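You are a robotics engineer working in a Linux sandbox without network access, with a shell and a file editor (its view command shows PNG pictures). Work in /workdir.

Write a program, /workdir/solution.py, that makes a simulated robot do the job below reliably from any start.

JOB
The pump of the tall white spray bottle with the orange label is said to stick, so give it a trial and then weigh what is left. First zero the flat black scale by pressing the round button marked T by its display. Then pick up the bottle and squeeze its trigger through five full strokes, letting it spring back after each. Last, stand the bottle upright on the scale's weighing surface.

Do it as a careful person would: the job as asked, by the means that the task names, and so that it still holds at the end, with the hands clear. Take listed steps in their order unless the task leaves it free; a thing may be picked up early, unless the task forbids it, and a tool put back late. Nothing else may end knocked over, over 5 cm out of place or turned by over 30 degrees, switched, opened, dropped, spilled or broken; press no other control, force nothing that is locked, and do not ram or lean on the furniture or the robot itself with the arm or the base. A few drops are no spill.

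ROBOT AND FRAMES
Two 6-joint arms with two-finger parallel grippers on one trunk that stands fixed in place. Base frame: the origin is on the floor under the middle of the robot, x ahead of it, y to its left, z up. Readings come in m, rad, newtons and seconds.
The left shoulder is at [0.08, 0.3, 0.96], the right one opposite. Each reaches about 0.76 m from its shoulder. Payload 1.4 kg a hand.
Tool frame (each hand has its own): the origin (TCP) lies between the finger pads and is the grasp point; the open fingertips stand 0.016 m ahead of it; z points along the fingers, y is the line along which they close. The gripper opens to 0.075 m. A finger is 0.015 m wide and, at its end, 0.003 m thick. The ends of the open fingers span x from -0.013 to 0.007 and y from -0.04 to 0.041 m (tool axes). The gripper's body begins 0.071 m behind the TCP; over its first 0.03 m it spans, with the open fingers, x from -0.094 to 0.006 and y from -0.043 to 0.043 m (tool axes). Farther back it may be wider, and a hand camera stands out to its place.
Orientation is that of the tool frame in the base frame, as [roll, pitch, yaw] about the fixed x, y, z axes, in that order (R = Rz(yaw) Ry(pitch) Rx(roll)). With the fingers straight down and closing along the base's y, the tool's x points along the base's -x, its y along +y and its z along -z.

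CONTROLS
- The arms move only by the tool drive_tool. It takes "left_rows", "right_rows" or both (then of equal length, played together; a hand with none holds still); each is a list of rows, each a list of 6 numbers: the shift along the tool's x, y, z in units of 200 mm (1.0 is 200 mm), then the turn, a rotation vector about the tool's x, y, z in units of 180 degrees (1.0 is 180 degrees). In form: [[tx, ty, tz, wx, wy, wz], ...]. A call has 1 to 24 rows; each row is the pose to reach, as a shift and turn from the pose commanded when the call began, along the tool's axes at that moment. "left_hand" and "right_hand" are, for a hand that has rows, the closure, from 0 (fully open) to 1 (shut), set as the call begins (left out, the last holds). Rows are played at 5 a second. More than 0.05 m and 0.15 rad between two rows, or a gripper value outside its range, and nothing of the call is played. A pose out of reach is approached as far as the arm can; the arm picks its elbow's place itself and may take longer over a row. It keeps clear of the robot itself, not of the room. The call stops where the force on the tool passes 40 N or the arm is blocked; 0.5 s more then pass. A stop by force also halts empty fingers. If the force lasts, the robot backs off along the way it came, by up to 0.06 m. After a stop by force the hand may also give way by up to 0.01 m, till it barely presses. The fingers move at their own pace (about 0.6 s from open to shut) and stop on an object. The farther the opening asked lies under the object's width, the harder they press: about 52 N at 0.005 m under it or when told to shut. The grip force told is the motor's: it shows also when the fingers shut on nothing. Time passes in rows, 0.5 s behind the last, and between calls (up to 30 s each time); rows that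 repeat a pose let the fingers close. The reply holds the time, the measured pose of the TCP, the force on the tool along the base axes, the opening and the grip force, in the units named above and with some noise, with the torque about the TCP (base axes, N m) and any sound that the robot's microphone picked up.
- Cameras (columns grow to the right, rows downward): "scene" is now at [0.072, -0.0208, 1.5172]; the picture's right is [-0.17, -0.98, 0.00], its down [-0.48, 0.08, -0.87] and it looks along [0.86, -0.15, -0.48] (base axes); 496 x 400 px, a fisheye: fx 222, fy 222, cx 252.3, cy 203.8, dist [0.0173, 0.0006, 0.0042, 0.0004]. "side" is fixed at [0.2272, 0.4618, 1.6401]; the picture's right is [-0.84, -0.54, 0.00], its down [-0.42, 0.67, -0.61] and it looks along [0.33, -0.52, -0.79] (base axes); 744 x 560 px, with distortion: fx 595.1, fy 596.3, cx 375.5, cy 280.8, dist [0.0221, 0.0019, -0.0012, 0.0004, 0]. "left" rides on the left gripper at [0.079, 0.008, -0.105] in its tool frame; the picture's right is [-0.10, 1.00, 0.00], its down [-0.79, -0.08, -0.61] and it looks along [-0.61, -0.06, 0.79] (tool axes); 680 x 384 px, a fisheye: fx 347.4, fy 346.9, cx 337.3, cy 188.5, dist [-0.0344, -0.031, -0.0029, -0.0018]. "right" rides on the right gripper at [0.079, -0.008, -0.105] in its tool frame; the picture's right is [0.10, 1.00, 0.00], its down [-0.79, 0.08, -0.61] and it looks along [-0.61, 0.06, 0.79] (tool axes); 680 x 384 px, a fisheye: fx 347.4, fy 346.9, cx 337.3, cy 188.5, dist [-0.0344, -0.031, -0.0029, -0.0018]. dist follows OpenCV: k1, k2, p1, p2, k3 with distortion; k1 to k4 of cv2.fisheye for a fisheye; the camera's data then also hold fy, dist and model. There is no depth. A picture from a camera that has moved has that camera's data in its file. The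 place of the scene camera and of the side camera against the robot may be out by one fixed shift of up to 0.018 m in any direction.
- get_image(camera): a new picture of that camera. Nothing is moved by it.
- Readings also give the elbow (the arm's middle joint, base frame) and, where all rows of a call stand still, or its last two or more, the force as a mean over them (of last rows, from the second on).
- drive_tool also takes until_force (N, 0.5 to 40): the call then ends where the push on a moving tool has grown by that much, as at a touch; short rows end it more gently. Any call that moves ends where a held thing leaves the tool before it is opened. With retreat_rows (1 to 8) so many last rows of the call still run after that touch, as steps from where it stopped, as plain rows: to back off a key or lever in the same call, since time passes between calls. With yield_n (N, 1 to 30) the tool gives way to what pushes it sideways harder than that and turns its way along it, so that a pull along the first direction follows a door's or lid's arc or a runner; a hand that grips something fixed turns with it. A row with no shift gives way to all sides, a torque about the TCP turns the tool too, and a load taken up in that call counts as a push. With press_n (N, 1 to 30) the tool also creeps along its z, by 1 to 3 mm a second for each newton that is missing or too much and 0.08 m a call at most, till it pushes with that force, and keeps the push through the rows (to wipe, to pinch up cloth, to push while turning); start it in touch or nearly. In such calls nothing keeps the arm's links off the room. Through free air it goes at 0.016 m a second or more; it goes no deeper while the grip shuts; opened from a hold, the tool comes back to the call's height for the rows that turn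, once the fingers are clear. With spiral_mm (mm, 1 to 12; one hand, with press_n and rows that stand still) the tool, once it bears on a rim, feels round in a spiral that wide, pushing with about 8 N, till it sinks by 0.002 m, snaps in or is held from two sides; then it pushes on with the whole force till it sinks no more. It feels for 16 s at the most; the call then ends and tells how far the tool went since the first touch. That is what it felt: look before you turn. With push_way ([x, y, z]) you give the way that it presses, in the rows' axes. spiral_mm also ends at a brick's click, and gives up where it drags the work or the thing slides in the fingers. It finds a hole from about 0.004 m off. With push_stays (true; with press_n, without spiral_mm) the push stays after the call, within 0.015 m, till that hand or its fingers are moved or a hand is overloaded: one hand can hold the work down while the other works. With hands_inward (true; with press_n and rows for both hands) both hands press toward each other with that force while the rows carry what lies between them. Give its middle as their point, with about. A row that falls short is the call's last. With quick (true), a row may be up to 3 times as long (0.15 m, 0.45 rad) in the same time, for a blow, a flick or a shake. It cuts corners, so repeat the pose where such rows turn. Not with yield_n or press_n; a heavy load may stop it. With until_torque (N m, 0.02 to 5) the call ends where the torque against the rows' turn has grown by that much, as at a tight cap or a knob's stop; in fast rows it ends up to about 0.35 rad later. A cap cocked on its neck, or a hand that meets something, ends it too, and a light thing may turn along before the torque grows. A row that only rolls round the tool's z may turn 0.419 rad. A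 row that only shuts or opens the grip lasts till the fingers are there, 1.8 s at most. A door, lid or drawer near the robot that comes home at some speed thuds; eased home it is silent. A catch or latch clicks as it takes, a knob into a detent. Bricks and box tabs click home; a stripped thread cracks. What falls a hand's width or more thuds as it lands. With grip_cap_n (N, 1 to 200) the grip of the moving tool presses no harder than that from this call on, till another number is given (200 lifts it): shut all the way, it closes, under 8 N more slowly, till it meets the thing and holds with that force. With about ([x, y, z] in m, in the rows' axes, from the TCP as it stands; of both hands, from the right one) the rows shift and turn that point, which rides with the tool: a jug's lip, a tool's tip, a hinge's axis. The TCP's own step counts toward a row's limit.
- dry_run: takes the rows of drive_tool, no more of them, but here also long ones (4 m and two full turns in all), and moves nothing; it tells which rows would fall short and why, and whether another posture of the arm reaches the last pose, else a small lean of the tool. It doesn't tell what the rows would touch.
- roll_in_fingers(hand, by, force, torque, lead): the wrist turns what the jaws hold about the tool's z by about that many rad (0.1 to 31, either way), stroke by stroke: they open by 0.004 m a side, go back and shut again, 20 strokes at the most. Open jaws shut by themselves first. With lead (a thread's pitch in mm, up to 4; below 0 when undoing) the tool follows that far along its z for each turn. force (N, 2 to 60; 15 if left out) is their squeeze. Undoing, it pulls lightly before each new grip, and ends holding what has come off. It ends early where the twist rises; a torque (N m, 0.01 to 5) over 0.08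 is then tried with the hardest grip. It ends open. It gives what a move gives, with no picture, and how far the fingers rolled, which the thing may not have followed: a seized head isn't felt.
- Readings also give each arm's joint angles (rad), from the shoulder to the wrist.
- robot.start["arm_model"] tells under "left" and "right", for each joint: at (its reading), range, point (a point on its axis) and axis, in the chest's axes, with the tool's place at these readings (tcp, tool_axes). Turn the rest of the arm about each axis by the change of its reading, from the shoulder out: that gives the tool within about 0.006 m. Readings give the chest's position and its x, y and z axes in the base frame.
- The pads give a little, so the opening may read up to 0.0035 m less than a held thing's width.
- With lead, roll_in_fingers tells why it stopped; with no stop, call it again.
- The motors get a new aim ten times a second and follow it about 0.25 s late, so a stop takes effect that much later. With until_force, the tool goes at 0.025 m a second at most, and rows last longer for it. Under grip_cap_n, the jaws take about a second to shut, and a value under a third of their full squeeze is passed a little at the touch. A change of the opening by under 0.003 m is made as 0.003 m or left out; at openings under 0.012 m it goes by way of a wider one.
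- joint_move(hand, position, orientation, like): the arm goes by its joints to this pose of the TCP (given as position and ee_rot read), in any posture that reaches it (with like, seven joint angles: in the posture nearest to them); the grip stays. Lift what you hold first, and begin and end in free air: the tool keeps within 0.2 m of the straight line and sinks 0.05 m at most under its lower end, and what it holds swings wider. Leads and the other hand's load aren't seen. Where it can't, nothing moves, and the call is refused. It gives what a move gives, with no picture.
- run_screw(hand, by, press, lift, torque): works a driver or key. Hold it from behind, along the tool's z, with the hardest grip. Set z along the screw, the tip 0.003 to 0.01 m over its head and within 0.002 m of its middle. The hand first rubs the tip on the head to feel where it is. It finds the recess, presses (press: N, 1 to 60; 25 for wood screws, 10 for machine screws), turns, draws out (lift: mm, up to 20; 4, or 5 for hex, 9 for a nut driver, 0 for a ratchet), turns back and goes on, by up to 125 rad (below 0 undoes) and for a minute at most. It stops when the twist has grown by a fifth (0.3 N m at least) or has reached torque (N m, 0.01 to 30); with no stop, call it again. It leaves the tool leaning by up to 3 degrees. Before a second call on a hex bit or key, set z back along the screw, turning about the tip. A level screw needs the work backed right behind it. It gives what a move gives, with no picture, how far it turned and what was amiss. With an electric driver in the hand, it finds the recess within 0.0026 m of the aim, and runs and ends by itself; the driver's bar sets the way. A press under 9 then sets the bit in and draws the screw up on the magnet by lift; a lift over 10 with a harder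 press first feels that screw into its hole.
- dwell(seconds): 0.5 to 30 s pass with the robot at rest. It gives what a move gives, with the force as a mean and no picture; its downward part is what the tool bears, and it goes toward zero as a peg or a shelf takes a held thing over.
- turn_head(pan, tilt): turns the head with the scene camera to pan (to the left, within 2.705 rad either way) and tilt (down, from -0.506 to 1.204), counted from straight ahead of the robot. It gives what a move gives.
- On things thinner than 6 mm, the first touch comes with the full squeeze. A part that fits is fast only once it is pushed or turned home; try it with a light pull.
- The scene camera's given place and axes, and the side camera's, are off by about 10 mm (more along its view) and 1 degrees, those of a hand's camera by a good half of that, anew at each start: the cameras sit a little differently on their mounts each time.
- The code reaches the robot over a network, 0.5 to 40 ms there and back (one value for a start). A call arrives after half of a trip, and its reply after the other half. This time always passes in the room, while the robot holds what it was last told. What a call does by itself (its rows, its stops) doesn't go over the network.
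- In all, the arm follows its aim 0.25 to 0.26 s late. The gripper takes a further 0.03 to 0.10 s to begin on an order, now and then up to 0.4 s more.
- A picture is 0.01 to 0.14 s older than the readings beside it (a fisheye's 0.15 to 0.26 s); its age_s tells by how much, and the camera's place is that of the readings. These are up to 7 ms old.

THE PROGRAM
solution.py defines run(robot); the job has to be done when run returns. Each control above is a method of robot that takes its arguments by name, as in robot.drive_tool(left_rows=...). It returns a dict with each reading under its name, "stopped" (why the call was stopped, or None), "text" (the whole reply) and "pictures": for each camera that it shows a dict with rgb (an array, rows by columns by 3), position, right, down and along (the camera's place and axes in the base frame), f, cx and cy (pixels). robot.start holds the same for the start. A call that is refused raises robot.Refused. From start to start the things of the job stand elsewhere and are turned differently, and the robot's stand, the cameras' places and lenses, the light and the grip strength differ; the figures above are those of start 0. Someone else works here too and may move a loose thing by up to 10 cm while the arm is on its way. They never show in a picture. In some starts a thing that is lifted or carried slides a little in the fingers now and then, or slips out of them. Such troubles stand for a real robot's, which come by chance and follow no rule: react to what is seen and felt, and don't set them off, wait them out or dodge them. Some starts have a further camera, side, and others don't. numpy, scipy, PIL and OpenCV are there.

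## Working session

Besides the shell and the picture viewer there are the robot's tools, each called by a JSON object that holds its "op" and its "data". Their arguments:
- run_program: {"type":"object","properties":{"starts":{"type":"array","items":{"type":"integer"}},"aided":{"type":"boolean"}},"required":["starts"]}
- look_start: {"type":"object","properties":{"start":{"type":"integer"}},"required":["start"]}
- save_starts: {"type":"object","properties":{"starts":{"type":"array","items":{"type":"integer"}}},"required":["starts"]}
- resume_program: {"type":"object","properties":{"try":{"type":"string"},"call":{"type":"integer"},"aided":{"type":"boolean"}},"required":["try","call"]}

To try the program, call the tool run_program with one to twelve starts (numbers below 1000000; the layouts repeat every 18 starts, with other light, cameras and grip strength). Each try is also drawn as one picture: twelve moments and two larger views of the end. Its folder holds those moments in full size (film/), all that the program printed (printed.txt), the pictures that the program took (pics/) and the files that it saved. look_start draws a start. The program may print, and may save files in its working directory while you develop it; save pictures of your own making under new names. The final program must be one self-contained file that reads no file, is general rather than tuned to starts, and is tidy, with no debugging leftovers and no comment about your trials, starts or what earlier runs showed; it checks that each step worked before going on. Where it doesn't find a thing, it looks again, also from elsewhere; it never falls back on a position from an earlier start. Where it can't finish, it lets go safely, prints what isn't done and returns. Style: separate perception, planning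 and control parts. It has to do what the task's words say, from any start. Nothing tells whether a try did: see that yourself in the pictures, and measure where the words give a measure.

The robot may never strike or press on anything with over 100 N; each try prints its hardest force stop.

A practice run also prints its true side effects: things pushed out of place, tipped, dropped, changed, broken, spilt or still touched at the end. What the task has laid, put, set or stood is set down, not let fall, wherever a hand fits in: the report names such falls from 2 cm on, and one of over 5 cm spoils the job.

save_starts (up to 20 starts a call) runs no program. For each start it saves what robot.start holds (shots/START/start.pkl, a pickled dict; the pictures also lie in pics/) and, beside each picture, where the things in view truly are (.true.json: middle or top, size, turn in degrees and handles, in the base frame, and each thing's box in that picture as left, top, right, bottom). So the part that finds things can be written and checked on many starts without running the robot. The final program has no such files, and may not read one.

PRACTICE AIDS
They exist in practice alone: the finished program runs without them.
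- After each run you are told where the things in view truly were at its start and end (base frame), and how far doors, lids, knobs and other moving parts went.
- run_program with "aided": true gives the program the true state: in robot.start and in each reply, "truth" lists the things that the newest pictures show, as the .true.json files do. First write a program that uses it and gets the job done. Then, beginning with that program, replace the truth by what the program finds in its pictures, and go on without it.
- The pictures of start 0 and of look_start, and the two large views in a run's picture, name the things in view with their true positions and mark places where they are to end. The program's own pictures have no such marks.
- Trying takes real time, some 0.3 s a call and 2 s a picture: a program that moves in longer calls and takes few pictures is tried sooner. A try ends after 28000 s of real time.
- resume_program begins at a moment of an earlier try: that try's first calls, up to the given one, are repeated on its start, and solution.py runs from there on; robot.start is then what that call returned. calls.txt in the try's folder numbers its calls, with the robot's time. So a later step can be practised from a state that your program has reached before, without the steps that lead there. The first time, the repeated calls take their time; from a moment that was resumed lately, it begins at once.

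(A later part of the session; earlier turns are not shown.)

```bash
cd /workdir && wc -l src/*.py dev/*.py && cat src/a_geom.py src/b_view.py
```

```text
   80 src/a_geom.py
  189 src/b_view.py
   37 src/c_models.py
  139 src/d_things.py
  134 src/e_search.py
  197 src/f_plan.py
  124 src/g_control.py
    3 dev/all.py
  118 dev/bmodel.py
   36 dev/cam.py
   37 dev/dbg.py
   20 dev/e1.py
   28 dev/e2.py
   48 dev/e3.py
   53 dev/e4.py
   33 dev/kin.py
   40 dev/mo.py
   10 dev/mt.py
    5 dev/t0.py
   14 dev/t1.py
   35 dev/t2.py
   11 dev/t3.py
   55 dev/t4.py
   15 dev/t5.py
   40 dev/t6.py
   23 dev/t7.py
    9 dev/t8.py
   14 dev/t9.py
   43 dev/util.py
 1590 total
import cv2
import numpy as np
from scipy.spatial.transform import Rotation

rad = np.radians
UP = np.array([0.0, 0.0, 1.0])


class Setback(Exception):
    """A step did not work out; it may be tried again."""


# ======================================================================== geometry

def pose(position=(0, 0, 0), axes=np.eye(3)):
    T = np.eye(4)
    T[:3, :3], T[:3, 3] = axes, position
    return T


def inverse(T):
    return pose(-T[:3, :3].T @ T[:3, 3], T[:3, :3].T)


def apply(T, points):
    return np.asarray(points, float) @ T[:3, :3].T + T[:3, 3]


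def turn(vector):
    return Rotation.from_rotvec(vector).as_matrix()


def turn_vector(axes):
    return Rotation.from_matrix(axes).as_rotvec()


def twist(T):
    """A pose as six numbers: shift, then rotation vector."""
    return np.r_[T[:3, 3], turn_vector(T[:3, :3])]


def untwist(d):
    return pose(d[:3], turn(d[3:]))


def shifted(T, shift):
    return pose(T[:3, 3] + shift, T[:3, :3])


def upright(position, heading):
    return pose(position, turn(UP * heading))


def heading_of(vector):
    return np.arctan2(vector[1], vector[0])


def levelled(T):
    return upright(T[:3, 3], heading_of(T[:3, 0]))


def tilt_of(T):
    return np.arccos(np.clip(T[2, 2], -1, 1))


def wrap(angle):
    return (angle + np.pi) % (2 * np.pi) - np.pi


def unit(v):
    return v / (np.linalg.norm(v, axis=-1, keepdims=True) + 1e-12)


def hand_axes(heading, pitch):
    """Tool axes with the fingers along a heading, pitched down, and closing level."""
    z = np.array([np.cos(heading) * np.cos(pitch), np.sin(heading) * np.cos(pitch), -np.sin(pitch)])
    y = np.array([-np.sin(heading), np.cos(heading), 0.0])
    return np.c_[np.cross(y, z), y, z]


# ======================================================================== perception: pictures and outline fitting

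DARK, LIGHT, ORANGE, WHITE = 1, 2, 3, 4     # what lies on the inner side of an outline


class View:
    """A picture with its lens model; `pose` is the camera's place in the frame that is worked in."""

    def __init__(self, picture):
        self.focal = np.array([picture["f"], picture.get("fy", picture["f"])])
        self.centre = np.array([picture["cx"], picture["cy"]])
        self.dist = np.asarray(picture["dist"], float)
        axes = np.c_[picture["right"], picture["down"], picture["along"]]
        self.pose = pose(picture["position"], Rotation.from_matrix(axes).as_matrix())
        self.rgb = cv2.GaussianBlur(picture["rgb"].astype(np.float32), (0, 0), 0.7)
        rows, columns = np.indices(self.rgb.shape[:2])
        self.free = (np.hypot(columns - self.centre[0], rows - self.centre[1])
                     < 0.485 * self.rgb.shape[1]).astype(np.float32)
        logs = np.log(self.rgb + 12)
        self.light = logs.mean(2)
        warmth = logs[..., 0] - (logs[..., 1] + logs[..., 2]) / 2
        bright = self.light > np.percentile(self.light[self.free > 0], 50)
        self.warmth = warmth - np.percentile(warmth[bright], 20)

    def project(self, points):
        """Pixels of points, through the fisheye lens."""
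        local = (np.asarray(points, float) - self.pose[:3, 3]) @ self.pose[:3, :3]
        radius = np.hypot(local[..., 0], local[..., 1]) + 1e-12
        angle = np.arctan2(radius, local[..., 2])
        a2, k = np.minimum(angle, 1.3) ** 2, self.dist
        bent = angle * (1 + a2 * (k[0] + a2 * (k[1] + a2 * (k[2] + a2 * k[3]))))
        return local[..., :2] * (bent / radius)[..., None] * self.focal + self.centre

    def rays(self, pixels):
        flat = (np.asarray(pixels, float) - self.centre) / self.focal
        bent = np.linalg.norm(flat, axis=-1) + 1e-12
        angle, k = bent, self.dist
        for _ in range(10):
            a2 = angle ** 2
            angle = bent / (1 + a2 * (k[0] + a2 * (k[1] + a2 * (k[2] + a2 * k[3]))))
        local = np.concatenate([flat * (np.sin(angle) / bent)[..., None], np.cos(angle)[..., None]], -1)
        return local @ self.pose[:3, :3].T

    def hide(self, points, margin=4):
        """Leave out the part of the picture that the hull of these points covers."""
        hull = cv2.convexHull(np.round(self.project(points)).astype(np.int32))
        cv2.fillConvexPoly(self.free, hull, 0)
        cv2.polylines(self.free, [hull], True, 0, 2 * margin)

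    @staticmethod
    def sample(image, pixels):
        grid = np.asarray(pixels, np.float32).reshape(len(pixels), -1, 2)
        values = cv2.remap(image, grid, None, cv2.INTER_LINEAR, borderValue=0)
        return values.reshape(pixels.shape[:-1] + image.shape[2:])

    def edge_strength(self, pixels, normals, kinds, reach):
        """For steps of one pixel along each outward normal: how well an edge of that kind fits (0 to 1),
        and the plain contrast, whose peak gives the edge's exact place."""
        line = pixels[:, None] + np.arange(-reach - 2, reach + 3)[None, :, None] * normals[:, None]
        rgb, light, warmth, free = (self.sample(m, line) for m in (self.rgb, self.light, self.warmth, self.free))
        contrast = np.linalg.norm(rgb[:, 3:-1] - rgb[:, 1:-3], axis=2)
        relative = contrast / (rgb[:, 2:-2].sum(2) / 1.7 + 30)
        brighter, inner, outer = light[:, 4:] - light[:, :-4], warmth[:, :-4], warmth[:, 4:]
        kinds = kinds[:, None]
        gate = np.select(
            [kinds == DARK, kinds == LIGHT, kinds == ORANGE],
            [ramp(brighter, 0.0, 0.25), ramp(-brighter, 0.0, 0.25),
             ramp(inner - outer, 0.0, 0.2) * ramp(inner, 0.25, 0.6)],
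            ramp(-inner, -0.45, -0.25) * ramp(outer - inner, -0.2, -0.05))
        strength = gate * relative / (relative + 0.1) * (free[:, 2:-2] > 0.99)
        return strength, contrast


def ramp(x, low, high):
    return np.clip((x - low) / (high - low), 0, 1)


class Fit:
    """A thing's pose, how well its outline matches (0 to 1), and the matched length in pixels."""

    def __init__(self, T, match=0.0, support=0.0, spread=None):
        self.pose, self.match, self.support, self.spread = T, match, support, spread


def outline_in(view, model, T):
    """The part of a model's outline that shows: model points, pixels, picture normals, kinds, lengths."""
    points, normals, kinds, lengths = model.outline(apply(inverse(T), view.pose[:3, 3]))
    placed = apply(T, points)
    pixels = view.project(placed)
    across = unit(view.project(placed + 1e-4 * normals @ T[:3, :3].T) - pixels)
    lengths = lengths * view.focal[0] / np.linalg.norm(placed - view.pose[:3, 3], axis=1)
    shows = view.sample(view.free, pixels) > 0.99 if len(points) else np.zeros(0, bool)
    return points[shows], pixels[shows], across[shows], kinds[shows], lengths[shows]


def nearest_edges(view, pixels, across, kinds, reach):
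    """Offset in pixels and strength of the best edge near each outline point."""
    strength, contrast = view.edge_strength(pixels, across, kinds, reach + 1)
    offsets = np.arange(-reach, reach + 1)
    before, here, after = contrast[:, :-2], contrast[:, 1:-1], contrast[:, 2:]
    peaks = strength[:, 1:-1] * ((here >= before) & (here > after))
    pick = np.arange(len(pixels)), np.argmax(peaks * np.exp(-(offsets / (reach + 1.0)) ** 2), axis=1)
    bend = np.minimum(before[pick] - 2 * here[pick] + after[pick], -1e-6)
    return offsets[pick[1]] + np.clip((before[pick] - after[pick]) / (2 * bend), -0.5, 0.5), peaks[pick]


def fit_outline(views, model, start, sigma, prior=None, reaches=(8, 5, 3, 2, 2)):
    """Move a model from `start` onto the edges of some views. `sigma` (shift, turn; in the model's axes,
    about its pivot) says how far it is likely to be from `prior`."""
    pivot = pose(model.pivot)
    prior = (start if prior is None else prior) @ pivot
    stiffness = np.diag(1 / np.asarray(sigma, float) ** 2)
    nudges = [untwist(1e-5 * d) for d in np.eye(6)]
    T = start @ pivot
    for reach in reaches:
        parts = []
        for view in views:
            points, pixels, across, kinds, lengths = outline_in(view, model, T @ inverse(pivot))
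            if len(points):
                slopes = [np.sum((view.project(apply(T @ n, points - model.pivot)) - pixels) * across, 1) / 1e-5
                          for n in nudges]
                parts.append(np.c_[np.transpose(slopes), lengths,
                                   np.transpose(nearest_edges(view, pixels, across, kinds, reach))])
        if sum(map(len, parts)) < 12:
            return Fit(start)
        data = np.vstack(parts)
        J, (lengths, offsets, strength) = data[:, :6], data[:, 6:].T
        off_prior, step = twist(inverse(prior) @ T), np.zeros(6)
        for width in (0.8 * reach, 0.5 * reach, 0.35 * reach, 0.35 * reach):
            weights = 0.15 * lengths * strength / (1 + ((offsets - J @ step) / width) ** 2) ** 2
            weights /= max(1.0, reach / 3) ** 2
            H = J.T @ (J * weights[:, None]) + stiffness
            step = np.linalg.solve(H, J.T @ (weights * offsets) - stiffness @ off_prior)
        T = T @ untwist(step)
    support = np.sum(lengths * strength * np.exp(-((offsets - J @ step) / 1.3) ** 2))
    return Fit(T @ inverse(pivot), support / lengths.sum(), support, np.sqrt(np.diag(np.linalg.inv(H))))


def slide_outline(view, model, T, reach):
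    """Shift a model across the view, by up to `reach` pixels, to where its outline matches best."""
    points, pixels, across, kinds, lengths = outline_in(view, model, T)
    if len(points) < 12:
        return T
    span = int(1.42 * reach) + 2
    strength = view.edge_strength(pixels, across, kinds, span)[0]
    shifts = np.mgrid[-reach:reach + 1:2, -reach:reach + 1:2].reshape(2, -1).T
    index = np.round(across @ shifts.T).astype(int) + span
    best = shifts[np.argmax(lengths @ np.take_along_axis(strength, index, 1))]
    middle = apply(T, np.average(points, 0, lengths))
    eye = view.pose[:3, 3]
    return shifted(T, eye + view.rays(view.project(middle) + best) * np.linalg.norm(middle - eye) - middle)


def polyline(corners, spacing, closed=False):
    """Evenly spread points along a line of corners, with their tangents and the length each stands for."""
    corners = np.asarray(corners, float)
    points, tangents, lengths = [], [], []
    for a, b in zip(corners if closed else corners[:-1], np.roll(corners, -1, 0)):
        length = np.linalg.norm(b - a)
        n = max(1, round(length / spacing))
        points += [a + (b - a) * (i + 0.5) / n for i in range(n)]
        tangents += [(b - a) / length] * n
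        lengths += [length / n] * n
    return np.array(points), np.array(tangents), np.array(lengths)


class Lines:
    """Edges that are fixed on a thing, each with a way outward and the face it lies on."""

    def __init__(self):
        self.rows = np.zeros((0, 14))

    def add(self, corners, inside, kind, face=(0, 0, 0), closed=False, spacing=0.003, weight=1.0):
        points, tangents, lengths = polyline(corners, spacing, closed)
        face = face(points) if callable(face) else np.broadcast_to(face, points.shape)
        outward = points - (inside(points) if callable(inside) else inside)
        rows = np.c_[points, tangents, outward, face, np.full(len(points), kind), weight * lengths]
        self.rows = np.vstack([self.rows, rows])

    def outline(self, eye):
        sight = unit(eye - self.rows[:, :3])
        face = self.rows[:, 9:12]
        shows = (np.sum(sight * face, 1) > 0.1) | ~face.any(1)
        rows, normals = self.rows[shows], np.cross(self.rows[:, 3:6], sight)[shows]
        size = np.linalg.norm(normals, axis=1)
        normals = unit(normals) * np.sign(np.sum(normals * rows[:, 6:9], 1))[:, None]
        return rows[:, :3], normals, rows[:, 12].astype(int), rows[:, 13] * size
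```

```bash
cd /workdir && cat src/c_models.py src/d_things.py
```

```text
class FingerModel(Lines):
    """Outline of the two open fingers, in the tool frame."""
    OUTER = np.array([[6.5, 2.8, 15], [6.5, 7.3, -10.5], [6.5, 24, -50.8]]) / 1000
    INNER = np.array([[-8.3, 0, 14], [-31.3, 1, -12], [-49.2, 2, -34]]) / 1000
    END = np.array([[6.5, 0.3, 16], [6.5, 2, 16]]) / 1000

    def __init__(self, opening, camera):
        super().__init__()
        self.pivot = camera
        for side in (-1, 1):
            for corners, outward, weight in ((self.OUTER, (0, side, 0), 1), (self.INNER, (0, -side, 0), 1),
                                             (self.END, UP, 4)):
                self.add((corners + [0, opening / 2, 0]) * [1, side, 1], lambda p: p - outward, DARK,
                         spacing=0.003 / weight, weight=weight)


def calibrate_mount(picture, nominal, opening):
    """Fit of a hand camera's true place in its tool frame, from the fingers that it sees."""
    view = View(picture)
    view.pose = nominal
    model = FingerModel(opening, nominal[:3, 3])
    fits = [fit_outline([view], model, slide_outline(view, model, pose(nominal[:3, 2] * depth), 40),
                        [0.006] * 3 + [rad(0.6)] * 3, np.eye(4), (12, 8, 5, 3, 2, 2))
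            for depth in (-0.008, 0.0, 0.008)]
    best = max(fits, key=lambda f: f.match)
    return Fit(inverse(best.pose) @ nominal, best.match)


def hide_gripper(view, tool, opening):
    """Leave the camera's own gripper out of a hand view."""
    for side in (-1, 1):
        finger = np.vstack([FingerModel.OUTER, FingerModel.INNER, [[0.0065, 0.024, -0.07], [-0.06, 0.002, -0.05]]])
        view.hide(apply(tool, (finger + [0, opening / 2, 0]) * [1, side, 1]))
    view.hide(apply(tool, [[x, y, z] for x, z in ((0.0065, -0.059), (-0.04, -0.07), (0.0065, -0.09))
                           for y in np.linspace(-0.06, 0.06, 5)]))


class Solid:
    """Lofted parts, whose outline depends on where they are seen from."""
    CELL = 0.001
    STEPS = np.r_[0:30:2.5, 30:90:4, 90:200:8].astype(np.float32)     # cells along a ray

    def __init__(self, low, high):
        self.low = np.array(low)
        self.cells = np.zeros(np.ceil((high - self.low) / self.CELL).astype(int), np.uint8)
        self.rows = np.zeros((0, 13))

    def add(self, rings, axis, kind, spacing):
        """Join rings of corners (each level along `axis`, anticlockwise about it) into a part."""
        ahead = np.roll(rings, -1, 1)
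        sides = unit(np.cross(ahead[:-1] - rings[1:], ahead[1:] - rings[:-1]))
        cap = np.zeros_like(rings[:1])
        cap[..., axis] = 1
        faces = np.concatenate([-cap, sides, cap])
        edges = np.vstack([np.concatenate([rings, ahead, faces[:-1], faces[1:]], 2).reshape(-1, 12),
                           np.concatenate([rings[:-1], rings[1:], np.roll(sides, 1, 1), sides], 2).reshape(-1, 12)])
        run = edges[:, 3:6] - edges[:, :3]
        counts = np.maximum(1, np.round(np.linalg.norm(run, axis=1) / spacing)).astype(int)
        along = np.concatenate([(np.arange(n) + 0.5) / n for n in counts])[:, None]
        edges, run, step = (np.repeat(a, counts, 0) for a in (edges, run, run / counts[:, None]))
        self.rows = np.vstack([self.rows, np.c_[edges[:, :3] + along * run, step, edges[:, 6:],
                                                np.full(len(edges), kind)]])
        grid = (rings - self.low) / self.CELL
        levels, others = grid[:, 0, axis], [a for a in (2, 1, 0) if a != axis]
        slices = np.moveaxis(self.cells, axis, 0)
        for level in range(int(np.ceil(levels[0])), int(levels[-1]) + 1):
            at = np.interp(level, levels, np.arange(len(levels)))
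            below = min(int(at), len(levels) - 2)
            ring = grid[below] + (at - below) * (grid[below + 1] - grid[below])
            slices[level] = cv2.fillPoly(slices[level].copy(), [np.round(ring[:, others]).astype(np.int32)], kind)

    def first_met(self, points, ways):
        """The kind of part that a ray from each point meets first (0 for none)."""
        starts = ((points - self.low) / self.CELL + 0.5).astype(np.float32)
        met = self.cells[tuple(np.clip((starts[:, i, None] + ways[:, i, None].astype(np.float32) * self.STEPS)
                                       .astype(np.int16), 0, size - 1) for i, size in enumerate(self.cells.shape))]
        return met[np.arange(len(met)), np.argmax(met > 0, 1)]

    def outline(self, eye):
        sight = unit(eye - self.rows[:, :3])
        first, second = (np.sum(sight * self.rows[:, i:i + 3], 1, keepdims=True) for i in (6, 9))
        rim = (first * second < 0)[:, 0]
        rows, sight = self.rows[rim], sight[rim]
        normals = unit(rows[:, 6:9] * abs(second[rim]) + rows[:, 9:12] * abs(first[rim]))
        lengths = np.linalg.norm(np.cross(rows[:, 3:6], sight), axis=1)
        kinds, beside = rows[:, 12].astype(int), rows[:, :3] + 0.0018 * normals
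        behind = self.first_met(beside, -sight)
        normals[behind == ORANGE] *= -1
        shows = (self.first_met(beside, sight) == 0) & (behind != kinds)
        kinds[behind == ORANGE] = ORANGE
        return rows[shows, :3], normals[shows], kinds[shows], lengths[shows]


def oval(length, width, z, angles, power=2.0):
    """Points of a level oval, given in mm; a greater power makes it squarer."""
    cos, sin = np.cos(angles), np.sin(angles)
    return np.c_[length * np.sign(cos) * abs(cos) ** (2 / power), width * np.sign(sin) * abs(sin) ** (2 / power),
                 np.full(len(cos), z)] / 1000


def oval_rings(sections, corners):
    angles = (np.arange(corners) + 0.5) * 2 * np.pi / corners
    return np.array([oval(length, width, z, angles, power) for z, length, width, power in sections])


def plate_rings(profile, half_width):
    """Two rings from a side profile (x, z; clockwise), given in mm."""
    return np.array([[(x, y, z) for x, z in profile] for y in (-half_width, half_width)]) / 1000


class BottleModel:
    """The spray bottle: origin under its foot, x along the nozzle, z up. Shapes are in mm."""
    BODY = [(0, 48.7, 24.7, 2.6), (4, 51.4, 27.4, 2.6), (12, 52.1, 29, 2.6), (50, 53, 29, 2.6), (90, 52.6, 29, 2.6),
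            (104, 51.9, 28.3, 2.6), (116, 47.9, 26.2, 2.4), (128, 41.3, 22.6, 2.2), (140, 35, 20, 2),
            (152, 28.6, 20.4, 2), (164, 22.1, 19.8, 2), (174, 16.7, 16.8, 2), (184, 13.6, 13.8, 2),
            (196, 13.4, 13.5, 2), (212, 13.6, 13.5, 2)]
    COLLAR = [(208.4, 16.1, 16.1, 2), (226.6, 16.1, 16.1, 2)]
    STEM = [(226.6, 10.3, 10.3, 2), (241, 10.3, 10.3, 2)]
    TRIGGER = [(31, 245.3), (39.3, 247.4), (46.3, 220.8), (43.3, 201.8), (38.6, 201.4), (39.2, 222.9)]
    NOZZLE = [(42.1, 252.4), (42.1, 266.9), (57.1, 266.9), (57.1, 252.4)]
    HEAD = [(-39.2, 230.5), (-31.9, 258.1), (-28, 263.7), (-21.7, 266.6), (42.6, 270), (43.6, 249.5), (11.8, 239.3),
            (-15.6, 237.6), (-32.9, 226.1)]
    LABELS = [(1, 48.8, 14.5, 100.9), (-1, 45, 16.4, 87.5)]
    pivot = np.array([0, 0, 0.2])

    def __init__(self):
        self.solid = Solid((-0.06, -0.034, -0.003), (0.065, 0.034, 0.276))
        self.solid.add(oval_rings(self.BODY, 28), 2, WHITE, 0.004)
        self.solid.add(oval_rings(self.COLLAR, 20), 2, ORANGE, 0.002)
        self.solid.add(oval_rings(self.STEM, 16), 2, ORANGE, 0.002)
        self.solid.add(plate_rings(self.TRIGGER, 6.1), 1, ORANGE, 0.002)
        self.solid.add(plate_rings(self.NOZZLE, 7.1), 1, ORANGE, 0.002)
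        self.solid.add(plate_rings(self.HEAD, 10.9), 1, WHITE, 0.0025)
        self.lines = Lines()
        _, length, width, power = self.BODY[3]
        spread = np.array([length / 1000, width / 1000, np.inf]) ** power
        for side, half, low, high in self.LABELS:
            x = np.linspace(-half, half, 19)
            y = side * width * (1 - abs(x / length) ** power) ** (1 / power)
            frame = np.vstack([np.c_[x, y, np.full(19, low)], np.c_[x, y, np.full(19, high)][::-1]]) / 1000
            self.lines.add(frame, lambda p: p * [0, 1, 0] + 0.05 * UP, ORANGE, closed=True, spacing=0.005,
                           face=lambda p: unit(np.sign(p) * abs(p) ** (power - 1) / spread))
        z, radius = self.COLLAR[0][:2]
        self.lines.add(oval(radius, radius, z, np.arange(24) * np.pi / 12), lambda p: p + UP, ORANGE,
                       face=lambda p: unit(p * [1, 1, 0]), closed=True, spacing=0.005)

    def outline(self, eye):
        printed = self.lines.outline(eye)
        sight = unit(eye - printed[0])
        shows = self.solid.first_met(printed[0] + 0.004 * sight + 0.002 * unit(printed[0] * [1, 1, 0]), sight) == 0
        return tuple(np.concatenate([a, b[shows]]) for a, b in zip(self.solid.outline(eye), printed))


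class ScaleModel(Lines):
    """The scale: origin in the middle of its top, x away from the display, z up."""
    HALF, CORNER, PLATE, HEIGHT = np.array([0.110, 0.085]), 0.019, 0.0047, 0.018
    DISPLAY = np.array([[-99, -30.5, 1], [-74.2, -30.5, 1], [-74.2, 30.5, 1], [-99, 30.5, 1]]) / 1000
    BUTTON, BUTTON_RADIUS = np.array([-0.086, -0.055, 0.003]), 0.008
    PAN, PAN_HALF = np.array([0.018, 0, 0]), np.array([0.070, 0.073])
    pivot = BUTTON

    def __init__(self):
        super().__init__()
        angles = (np.arange(4)[:, None] + np.linspace(0.001, 0.999, 5)).ravel() * np.pi / 2
        ways = np.c_[np.cos(angles), np.sin(angles)]
        self.rim = np.c_[np.sign(ways) * (self.HALF - self.CORNER) + self.CORNER * ways, np.zeros(len(ways))]

        def core(p):
            return np.clip(p, np.r_[self.CORNER - self.HALF, -1], np.r_[self.HALF - self.CORNER, 1])

        self.add(self.rim, lambda p: core(p) - 0.01 * UP, DARK, lambda p: unit(core(p) - p) + 0.2 * UP, True)
        self.add(self.rim - self.PLATE * UP, lambda p: core(p) + 0.01 * UP, DARK, lambda p: unit(p - core(p)), True)
        self.add(self.DISPLAY, self.DISPLAY.mean(0), LIGHT, UP, True, spacing=0.0015, weight=3)


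BOTTLE, SCALE = BottleModel(), ScaleModel()
```

```bash
cd /workdir && cat src/e_search.py src/g_control.py
```

```text
def locate(view, model, guess, sigma, slack, turns=(0.0,)):
    """Best fit of a thing that is within about `slack` of a guess, perhaps turned about its z by one of `turns`."""
    sight = apply(guess, model.pivot) - view.pose[:3, 3]
    reach = int(np.clip(slack * view.focal[0] / np.linalg.norm(sight), 6, 70))
    reaches = (12, 8, 5, 3, 2, 2) if reach > 15 else (5, 3, 2, 2)
    fits = [fit_outline([view], model, guess, sigma, None, reaches)]
    for angle in turns:
        turned = guess @ upright((0, 0, 0), angle)
        for depth in (-0.6, 0.0, 0.6):
            start = slide_outline(view, model, shifted(turned, unit(sight) * depth * slack), reach)
            fits.append(fit_outline([view], model, start, sigma, None, reaches))
    return max(fits, key=lambda fit: fit.match)


def level_grid(height, step):
    """Points of a level plane over the room that the arms work in."""
    x, y = np.meshgrid(np.arange(0.3, 1.0, step), np.arange(-0.6, 0.6, step), indexing="ij")
    return np.stack([x, y, np.full_like(x, height)], -1)


def peaks(score, count, apart):
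    """Indices of the highest local maxima of a map."""
    tops = np.argwhere(score >= cv2.dilate(score.astype(np.float32), np.ones((apart, apart))) - 1e-6)
    return tops[np.argsort(-score[tuple(tops.T)])[:count]]


def search_scale(view, heights):
    """Best fit of the scale anywhere in a view, with its top near one of these heights."""
    step, half = 0.005, 32
    spots = np.stack(np.meshgrid(*[np.arange(-half, half + 1) * step] * 2, indexing="ij"), -1)
    headings, sigma = rad(np.arange(-180, 180, 10)), [0.03, 0.03, 0.03, rad(1), rad(1), rad(10)]
    fits = []
    for height in heights:
        grid = level_grid(height, step)
        pixels = view.project(grid)
        shows, plan = view.sample(view.free, pixels) > 0.99, view.sample(view.light, pixels)
        plan = np.where(shows, plan, np.median(plan[shows]))
        scores = []
        for heading in headings:
            local = spots @ turn(UP * heading)[:2, :2]
            dark = np.all(abs(local) < SCALE.HALF, -1)
            around = np.all(abs(local) < SCALE.HALF + 0.02, -1) & ~dark
            display = np.all((local > SCALE.DISPLAY[0, :2]) & (local < SCALE.DISPLAY[2, :2]), -1)
            dark &= ~display
            kernel = 0.7 * around / around.sum() + 0.3 * display / display.sum() - dark / dark.sum()
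            scores.append(cv2.filter2D(plan, -1, kernel.astype(np.float32)))
        scores = np.array(scores)
        for i, j in peaks(scores.max(0), 6, 15):
            for k in np.argsort(-scores[:, i, j])[:3]:
                fits.append(fit_outline([view], SCALE, upright(grid[i, j], headings[k]), sigma, None, (6, 4, 3, 2, 2)))
    return max(fits, key=lambda fit: fit.match)


def edge_maps(view, kinds, sectors):
    """For each kind of edge and each way outward: how well such an edge fits at or beside each pixel."""
    rows, columns = view.light.shape
    pixels = np.indices((columns, rows)).T.reshape(-1, 2).astype(np.float32)
    maps = np.zeros((max(kinds) + 1, sectors, rows, columns), np.float32)
    for sector in range(sectors):
        angle = 2 * np.pi * sector / sectors
        normals = np.broadcast_to(np.float32([np.cos(angle), np.sin(angle)]), pixels.shape)
        for kind in kinds:
            strength = np.concatenate([view.edge_strength(part, normals[:len(part)], np.full(len(part), kind), 0)[0]
                                       for part in np.array_split(pixels, 10)])
            maps[kind, sector] = strength.reshape(rows, columns)
    return maps


def search_bottle(view, height, rests=(np.eye(4),)):
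    """Likely places of the bottle in a view, best first, resting in one of these ways on a top of this height."""
    sectors, cell = 12, 0.1
    maps = edge_maps(view, (ORANGE, WHITE), sectors)
    maps[ORANGE] *= 2
    maps[WHITE] -= 0.6 * np.roll(maps[WHITE], sectors // 4, 0)
    maps[0] = -maps[WHITE].max(0) - 2 * ramp(view.warmth, 0.25, 0.5)
    blank = np.array([(0, 0, z) for z in np.linspace(0.115, 0.17, 12)])
    shifts = np.mgrid[-cell / 2:cell / 2:0.004, -cell / 2:cell / 2:0.004, 0:1].reshape(3, -1).T
    seeds = []
    for centre in level_grid(height, cell).reshape(-1, 3) + [cell / 2, cell / 2, 0]:
        for rest in rests:
            for heading in rad(np.arange(0, 360, 30)):
                T = upright(centre, heading) @ rest
                points, pixels, across, kinds, lengths = outline_in(view, BOTTLE, T)
                if lengths.sum() < 60:
                    continue
                pick = np.searchsorted(np.cumsum(lengths), (np.arange(80) + 0.5) / 80 * lengths.sum())
                sector = np.round(heading_of(across[pick].T) * sectors / (2 * np.pi)).astype(int) % sectors
                kinds, sector = (np.pad(a, (0, len(blank))) for a in (kinds[pick], sector))
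                points = apply(T, np.vstack([points[pick], blank]))
                pixels = view.project(points)
                slopes = np.array([view.project(points + 0.01 * way) - pixels for way in np.eye(3)]) / 0.01
                moved = np.round(pixels + np.tensordot(shifts, slopes, 1)).astype(int)
                score = maps[kinds, sector, np.clip(moved[..., 1], 0, maps.shape[2] - 1),
                             np.clip(moved[..., 0], 0, maps.shape[3] - 1)].mean(1)
                seeds.append((score.max(), shifted(T, shifts[np.argmax(score)])))
    seeds.sort(key=lambda seed: -seed[0])
    sigma = [0.015, 0.015, 0.008, rad(1), rad(1), rad(20)]
    fits = [fit_outline([view], BOTTLE, T, sigma, None, (3, 3, 2, 2, 2)) for _, T in seeds[:60]]
    for fit in fits:
        whole = 0.7 * view.focal[0] / np.linalg.norm(apply(fit.pose, BOTTLE.pivot) - view.pose[:3, 3])
        fit.match = min(fit.match, fit.support / whole)
    places = []
    for fit in sorted(fits, key=lambda fit: -fit.match):
        if all(np.linalg.norm(fit.pose[:3, 3] - other.pose[:3, 3]) > 0.06 for other in places):
            places.append(fit)
    return places


def free_spots(view, scale, bottle):
    """Points of the bench with room for the bottle: all around them the picture shows bare top, or the bottle."""
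    step, room = 0.005, 0.078
    grid = level_grid(bottle[2, 3], step)
    pixels = view.project(grid)
    light, warmth, shows = (view.sample(image, pixels) for image in (view.light, view.warmth, view.free))
    beyond = np.max(abs(apply(inverse(scale), grid)[..., :2]) - SCALE.HALF, -1)
    beside = (beyond > 0.015) & (beyond < 0.06) & (shows > 0.99)
    rough = abs(light - cv2.medianBlur(np.clip(light * 40, 0, 255).astype(np.uint8), 15) / 40)
    bare = ((abs(warmth - np.median(warmth[beside])) < 0.25) & (abs(light - np.median(light[beside])) < 0.55)
            & (rough < 0.16) & (shows > 0.99))
    view.hide(apply(bottle, BOTTLE.solid.rows[::10, :3]), 3)
    hidden = (view.sample(view.free, pixels) < 0.99) & (shows > 0.99)
    blocked = cv2.morphologyEx((~(bare | hidden)).astype(np.uint8), cv2.MORPH_OPEN, np.ones((2, 2), np.uint8))
    blocked[beyond < 0.01] = 1
    distance = cv2.distanceTransform(1 - blocked, cv2.DIST_L2, 5) * step
    return grid[distance > room]


def shows_mark(view, scale):
    """Whether the white T shows on the button of a scale at this pose."""
    spots = np.mgrid[-0.007:0.0071:0.0005, -0.007:0.0071:0.0005, 0:1].reshape(3, -1).T
    light = view.sample(view.light, view.project(apply(scale, SCALE.BUTTON + spots)))
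    middle = np.linalg.norm(spots, axis=1) < 0.004
    log('mark', light[middle].max() - np.percentile(light, 30))  #DBG
    return light[middle].max() - np.percentile(light, 30) > 0.25
# ======================================================================== control

class Rig:
    """The robot with its newest readings."""

    def __init__(self, robot):
        self.robot, self.readings = robot, robot.start
        self.left, self.right = self.hands = Hand(self, "left"), Hand(self, "right")

    def look(self):
        """A view from the head, with the robot's arms left out."""
        view = View(self.robot.get_image(camera="scene")["pictures"]["scene"])
        for hand in self.hands:
            hand.hide_from(view)
        return view

    def face(self, point):
        way = point - self.robot.start["pictures"]["scene"]["position"]
        self.readings = self.robot.turn_head(pan=float(heading_of(way)), tilt=float(np.arcsin(-unit(way)[2])))


class Hand:
    """One arm with its gripper and camera. Poses are those that this arm's readings give."""
    FREE, CAREFUL, FINE = (0.04, 0.13), (0.02, 0.08), (0.008, 0.04)     # longest step of a row: m, rad

    def __init__(self, rig, name):
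        self.rig, self.name = rig, name
        start = rig.readings
        self.arm = Arm(start["arm_model"][name], pose(start["chest position"], np.transpose(start["chest axes"])))
        self.nominal = inverse(self.pose) @ View(start["pictures"][name]).pose
        self.mount = calibrate_mount(start["pictures"][name], self.nominal, self.opening)
        self.aim, self.lift = self.pose, 0.0
        self.rest = pose(self.arm.shoulder + [0.25, 0, 0.09], hand_axes(0, rad(35)))

    def reading(self, key):
        return self.rig.readings[f"{self.name}_{key}"]

    @property
    def pose(self):
        return pose(self.reading("position"), Rotation.from_euler("xyz", self.reading("ee_rot")).as_matrix())

    @property
    def angles(self):
        return self.arm.solve(self.pose, np.array(self.reading("joint angles"))[self.arm.used])[0]

    @property
    def trim(self):
        """How far the joints' aims lead them, beyond what the force of lifting explains."""
        angles = self.angles
        return self.arm.solve(self.aim, angles)[0] - angles - self.arm.effort(angles, self.lift)

    @property
    def opening(self):
        return self.reading("opening")

    def picture(self):
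        return self.rig.robot.get_image(camera=self.name)["pictures"][self.name]

    def calibrate(self):
        fit = calibrate_mount(self.picture(), self.nominal, self.opening)
        self.mount = max(self.mount, fit, key=lambda mount: mount.match)

    def look(self):
        """A view from this hand, with its own fingers left out."""
        view = View(self.picture())
        tool = view.pose @ inverse(self.nominal)
        view.pose = tool @ self.mount.pose
        hide_gripper(view, tool, self.opening)
        return view

    def hide_from(self, view):
        joints = self.arm.forward(self.angles)[2]
        ball = unit(np.mgrid[-1:2, -1:2, -1:2].reshape(3, -1).T)
        for middle, radius in zip(apply(self.pose, HAND_BALLS[:, :3]), HAND_BALLS[:, 3]):
            view.hide(middle + (radius + 0.005) * ball, 1)
        for a, b in zip(joints[1:3], joints[2:4]):
            view.hide(np.vstack([a + 0.055 * ball, b + 0.055 * ball]), 1)

    def play(self, poses, lift=None, opening=None, trim=None):
        """Drive the tool through poses while the force with which it lifts changes to `lift`. The joints' aims lead
        by what that force takes, and by `trim`: by default, whatever else they lead by now."""
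        lifts = np.linspace(self.lift, self.lift if lift is None else lift, len(poses) + 1)[1:]
        trim = self.trim if trim is None else trim
        angles, aims = self.angles, []
        for target, force in zip(poses, lifts):
            angles, miss = self.arm.solve(target, angles)
            if miss > 0.02:
                raise Setback(f"a pose is out of the {self.name} arm's reach")
            aim = np.clip(angles + trim + self.arm.effort(angles, force), *self.arm.limits.T)
            aims += divided(aims[-1] if aims else self.aim, self.arm.forward(aim)[0], 0.045, 0.14)
        aims.append(aims[-1])
        self.lift = lifts[-1]
        grip = {} if opening is None else {f"{self.name}_hand": float(np.clip(1 - opening / WIDEST, 0, 1))}
        for first in range(0, len(aims), 24):
            part = aims[first:first + 24]
            rows = [(twist(inverse(self.aim) @ T) / np.repeat([0.2, np.pi], 3)).tolist() for T in part]
            self.rig.readings = self.rig.robot.drive_tool(**{f"{self.name}_rows": rows}, **grip)
            self.aim = part[-1]
            log('play', self.name, target=poses[-1], got=self.pose, rows=len(rows), options=f'{opening or ""} lift={self.lift:.1f} trim={dg(self.trim)}')  #DBG
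            if self.rig.readings["stopped"]:
                self.aim, self.lift = self.pose, 0.0
                raise Setback(f"the {self.name} arm was stopped: {self.rig.readings['stopped']}")

    def move(self, *targets, pace=FREE, **options):
        poses = [self.pose]
        for target in targets:
            poses += between(poses[-1], target, *pace)
        self.play(poses[1:], **options)

    def settle(self, target, within=0.002, pace=CAREFUL):
        """Move to a pose, and make up for what the soft joints fall short."""
        for _ in range(4):
            error = twist(inverse(self.pose) @ target)
            if np.linalg.norm(error[:3]) < within and np.linalg.norm(error[3:]) < rad(1) + 5 * within:
                return
            self.move(target, pace=pace)

    def grip(self, opening):
        self.play([self.pose] * 2, opening=opening)

    def weigh(self):
        """Book what the joints give way by as the force of lifting."""
        per_newton = self.arm.effort(self.angles, 1.0)
        self.lift += self.trim @ per_newton / (per_newton @ per_newton)
```

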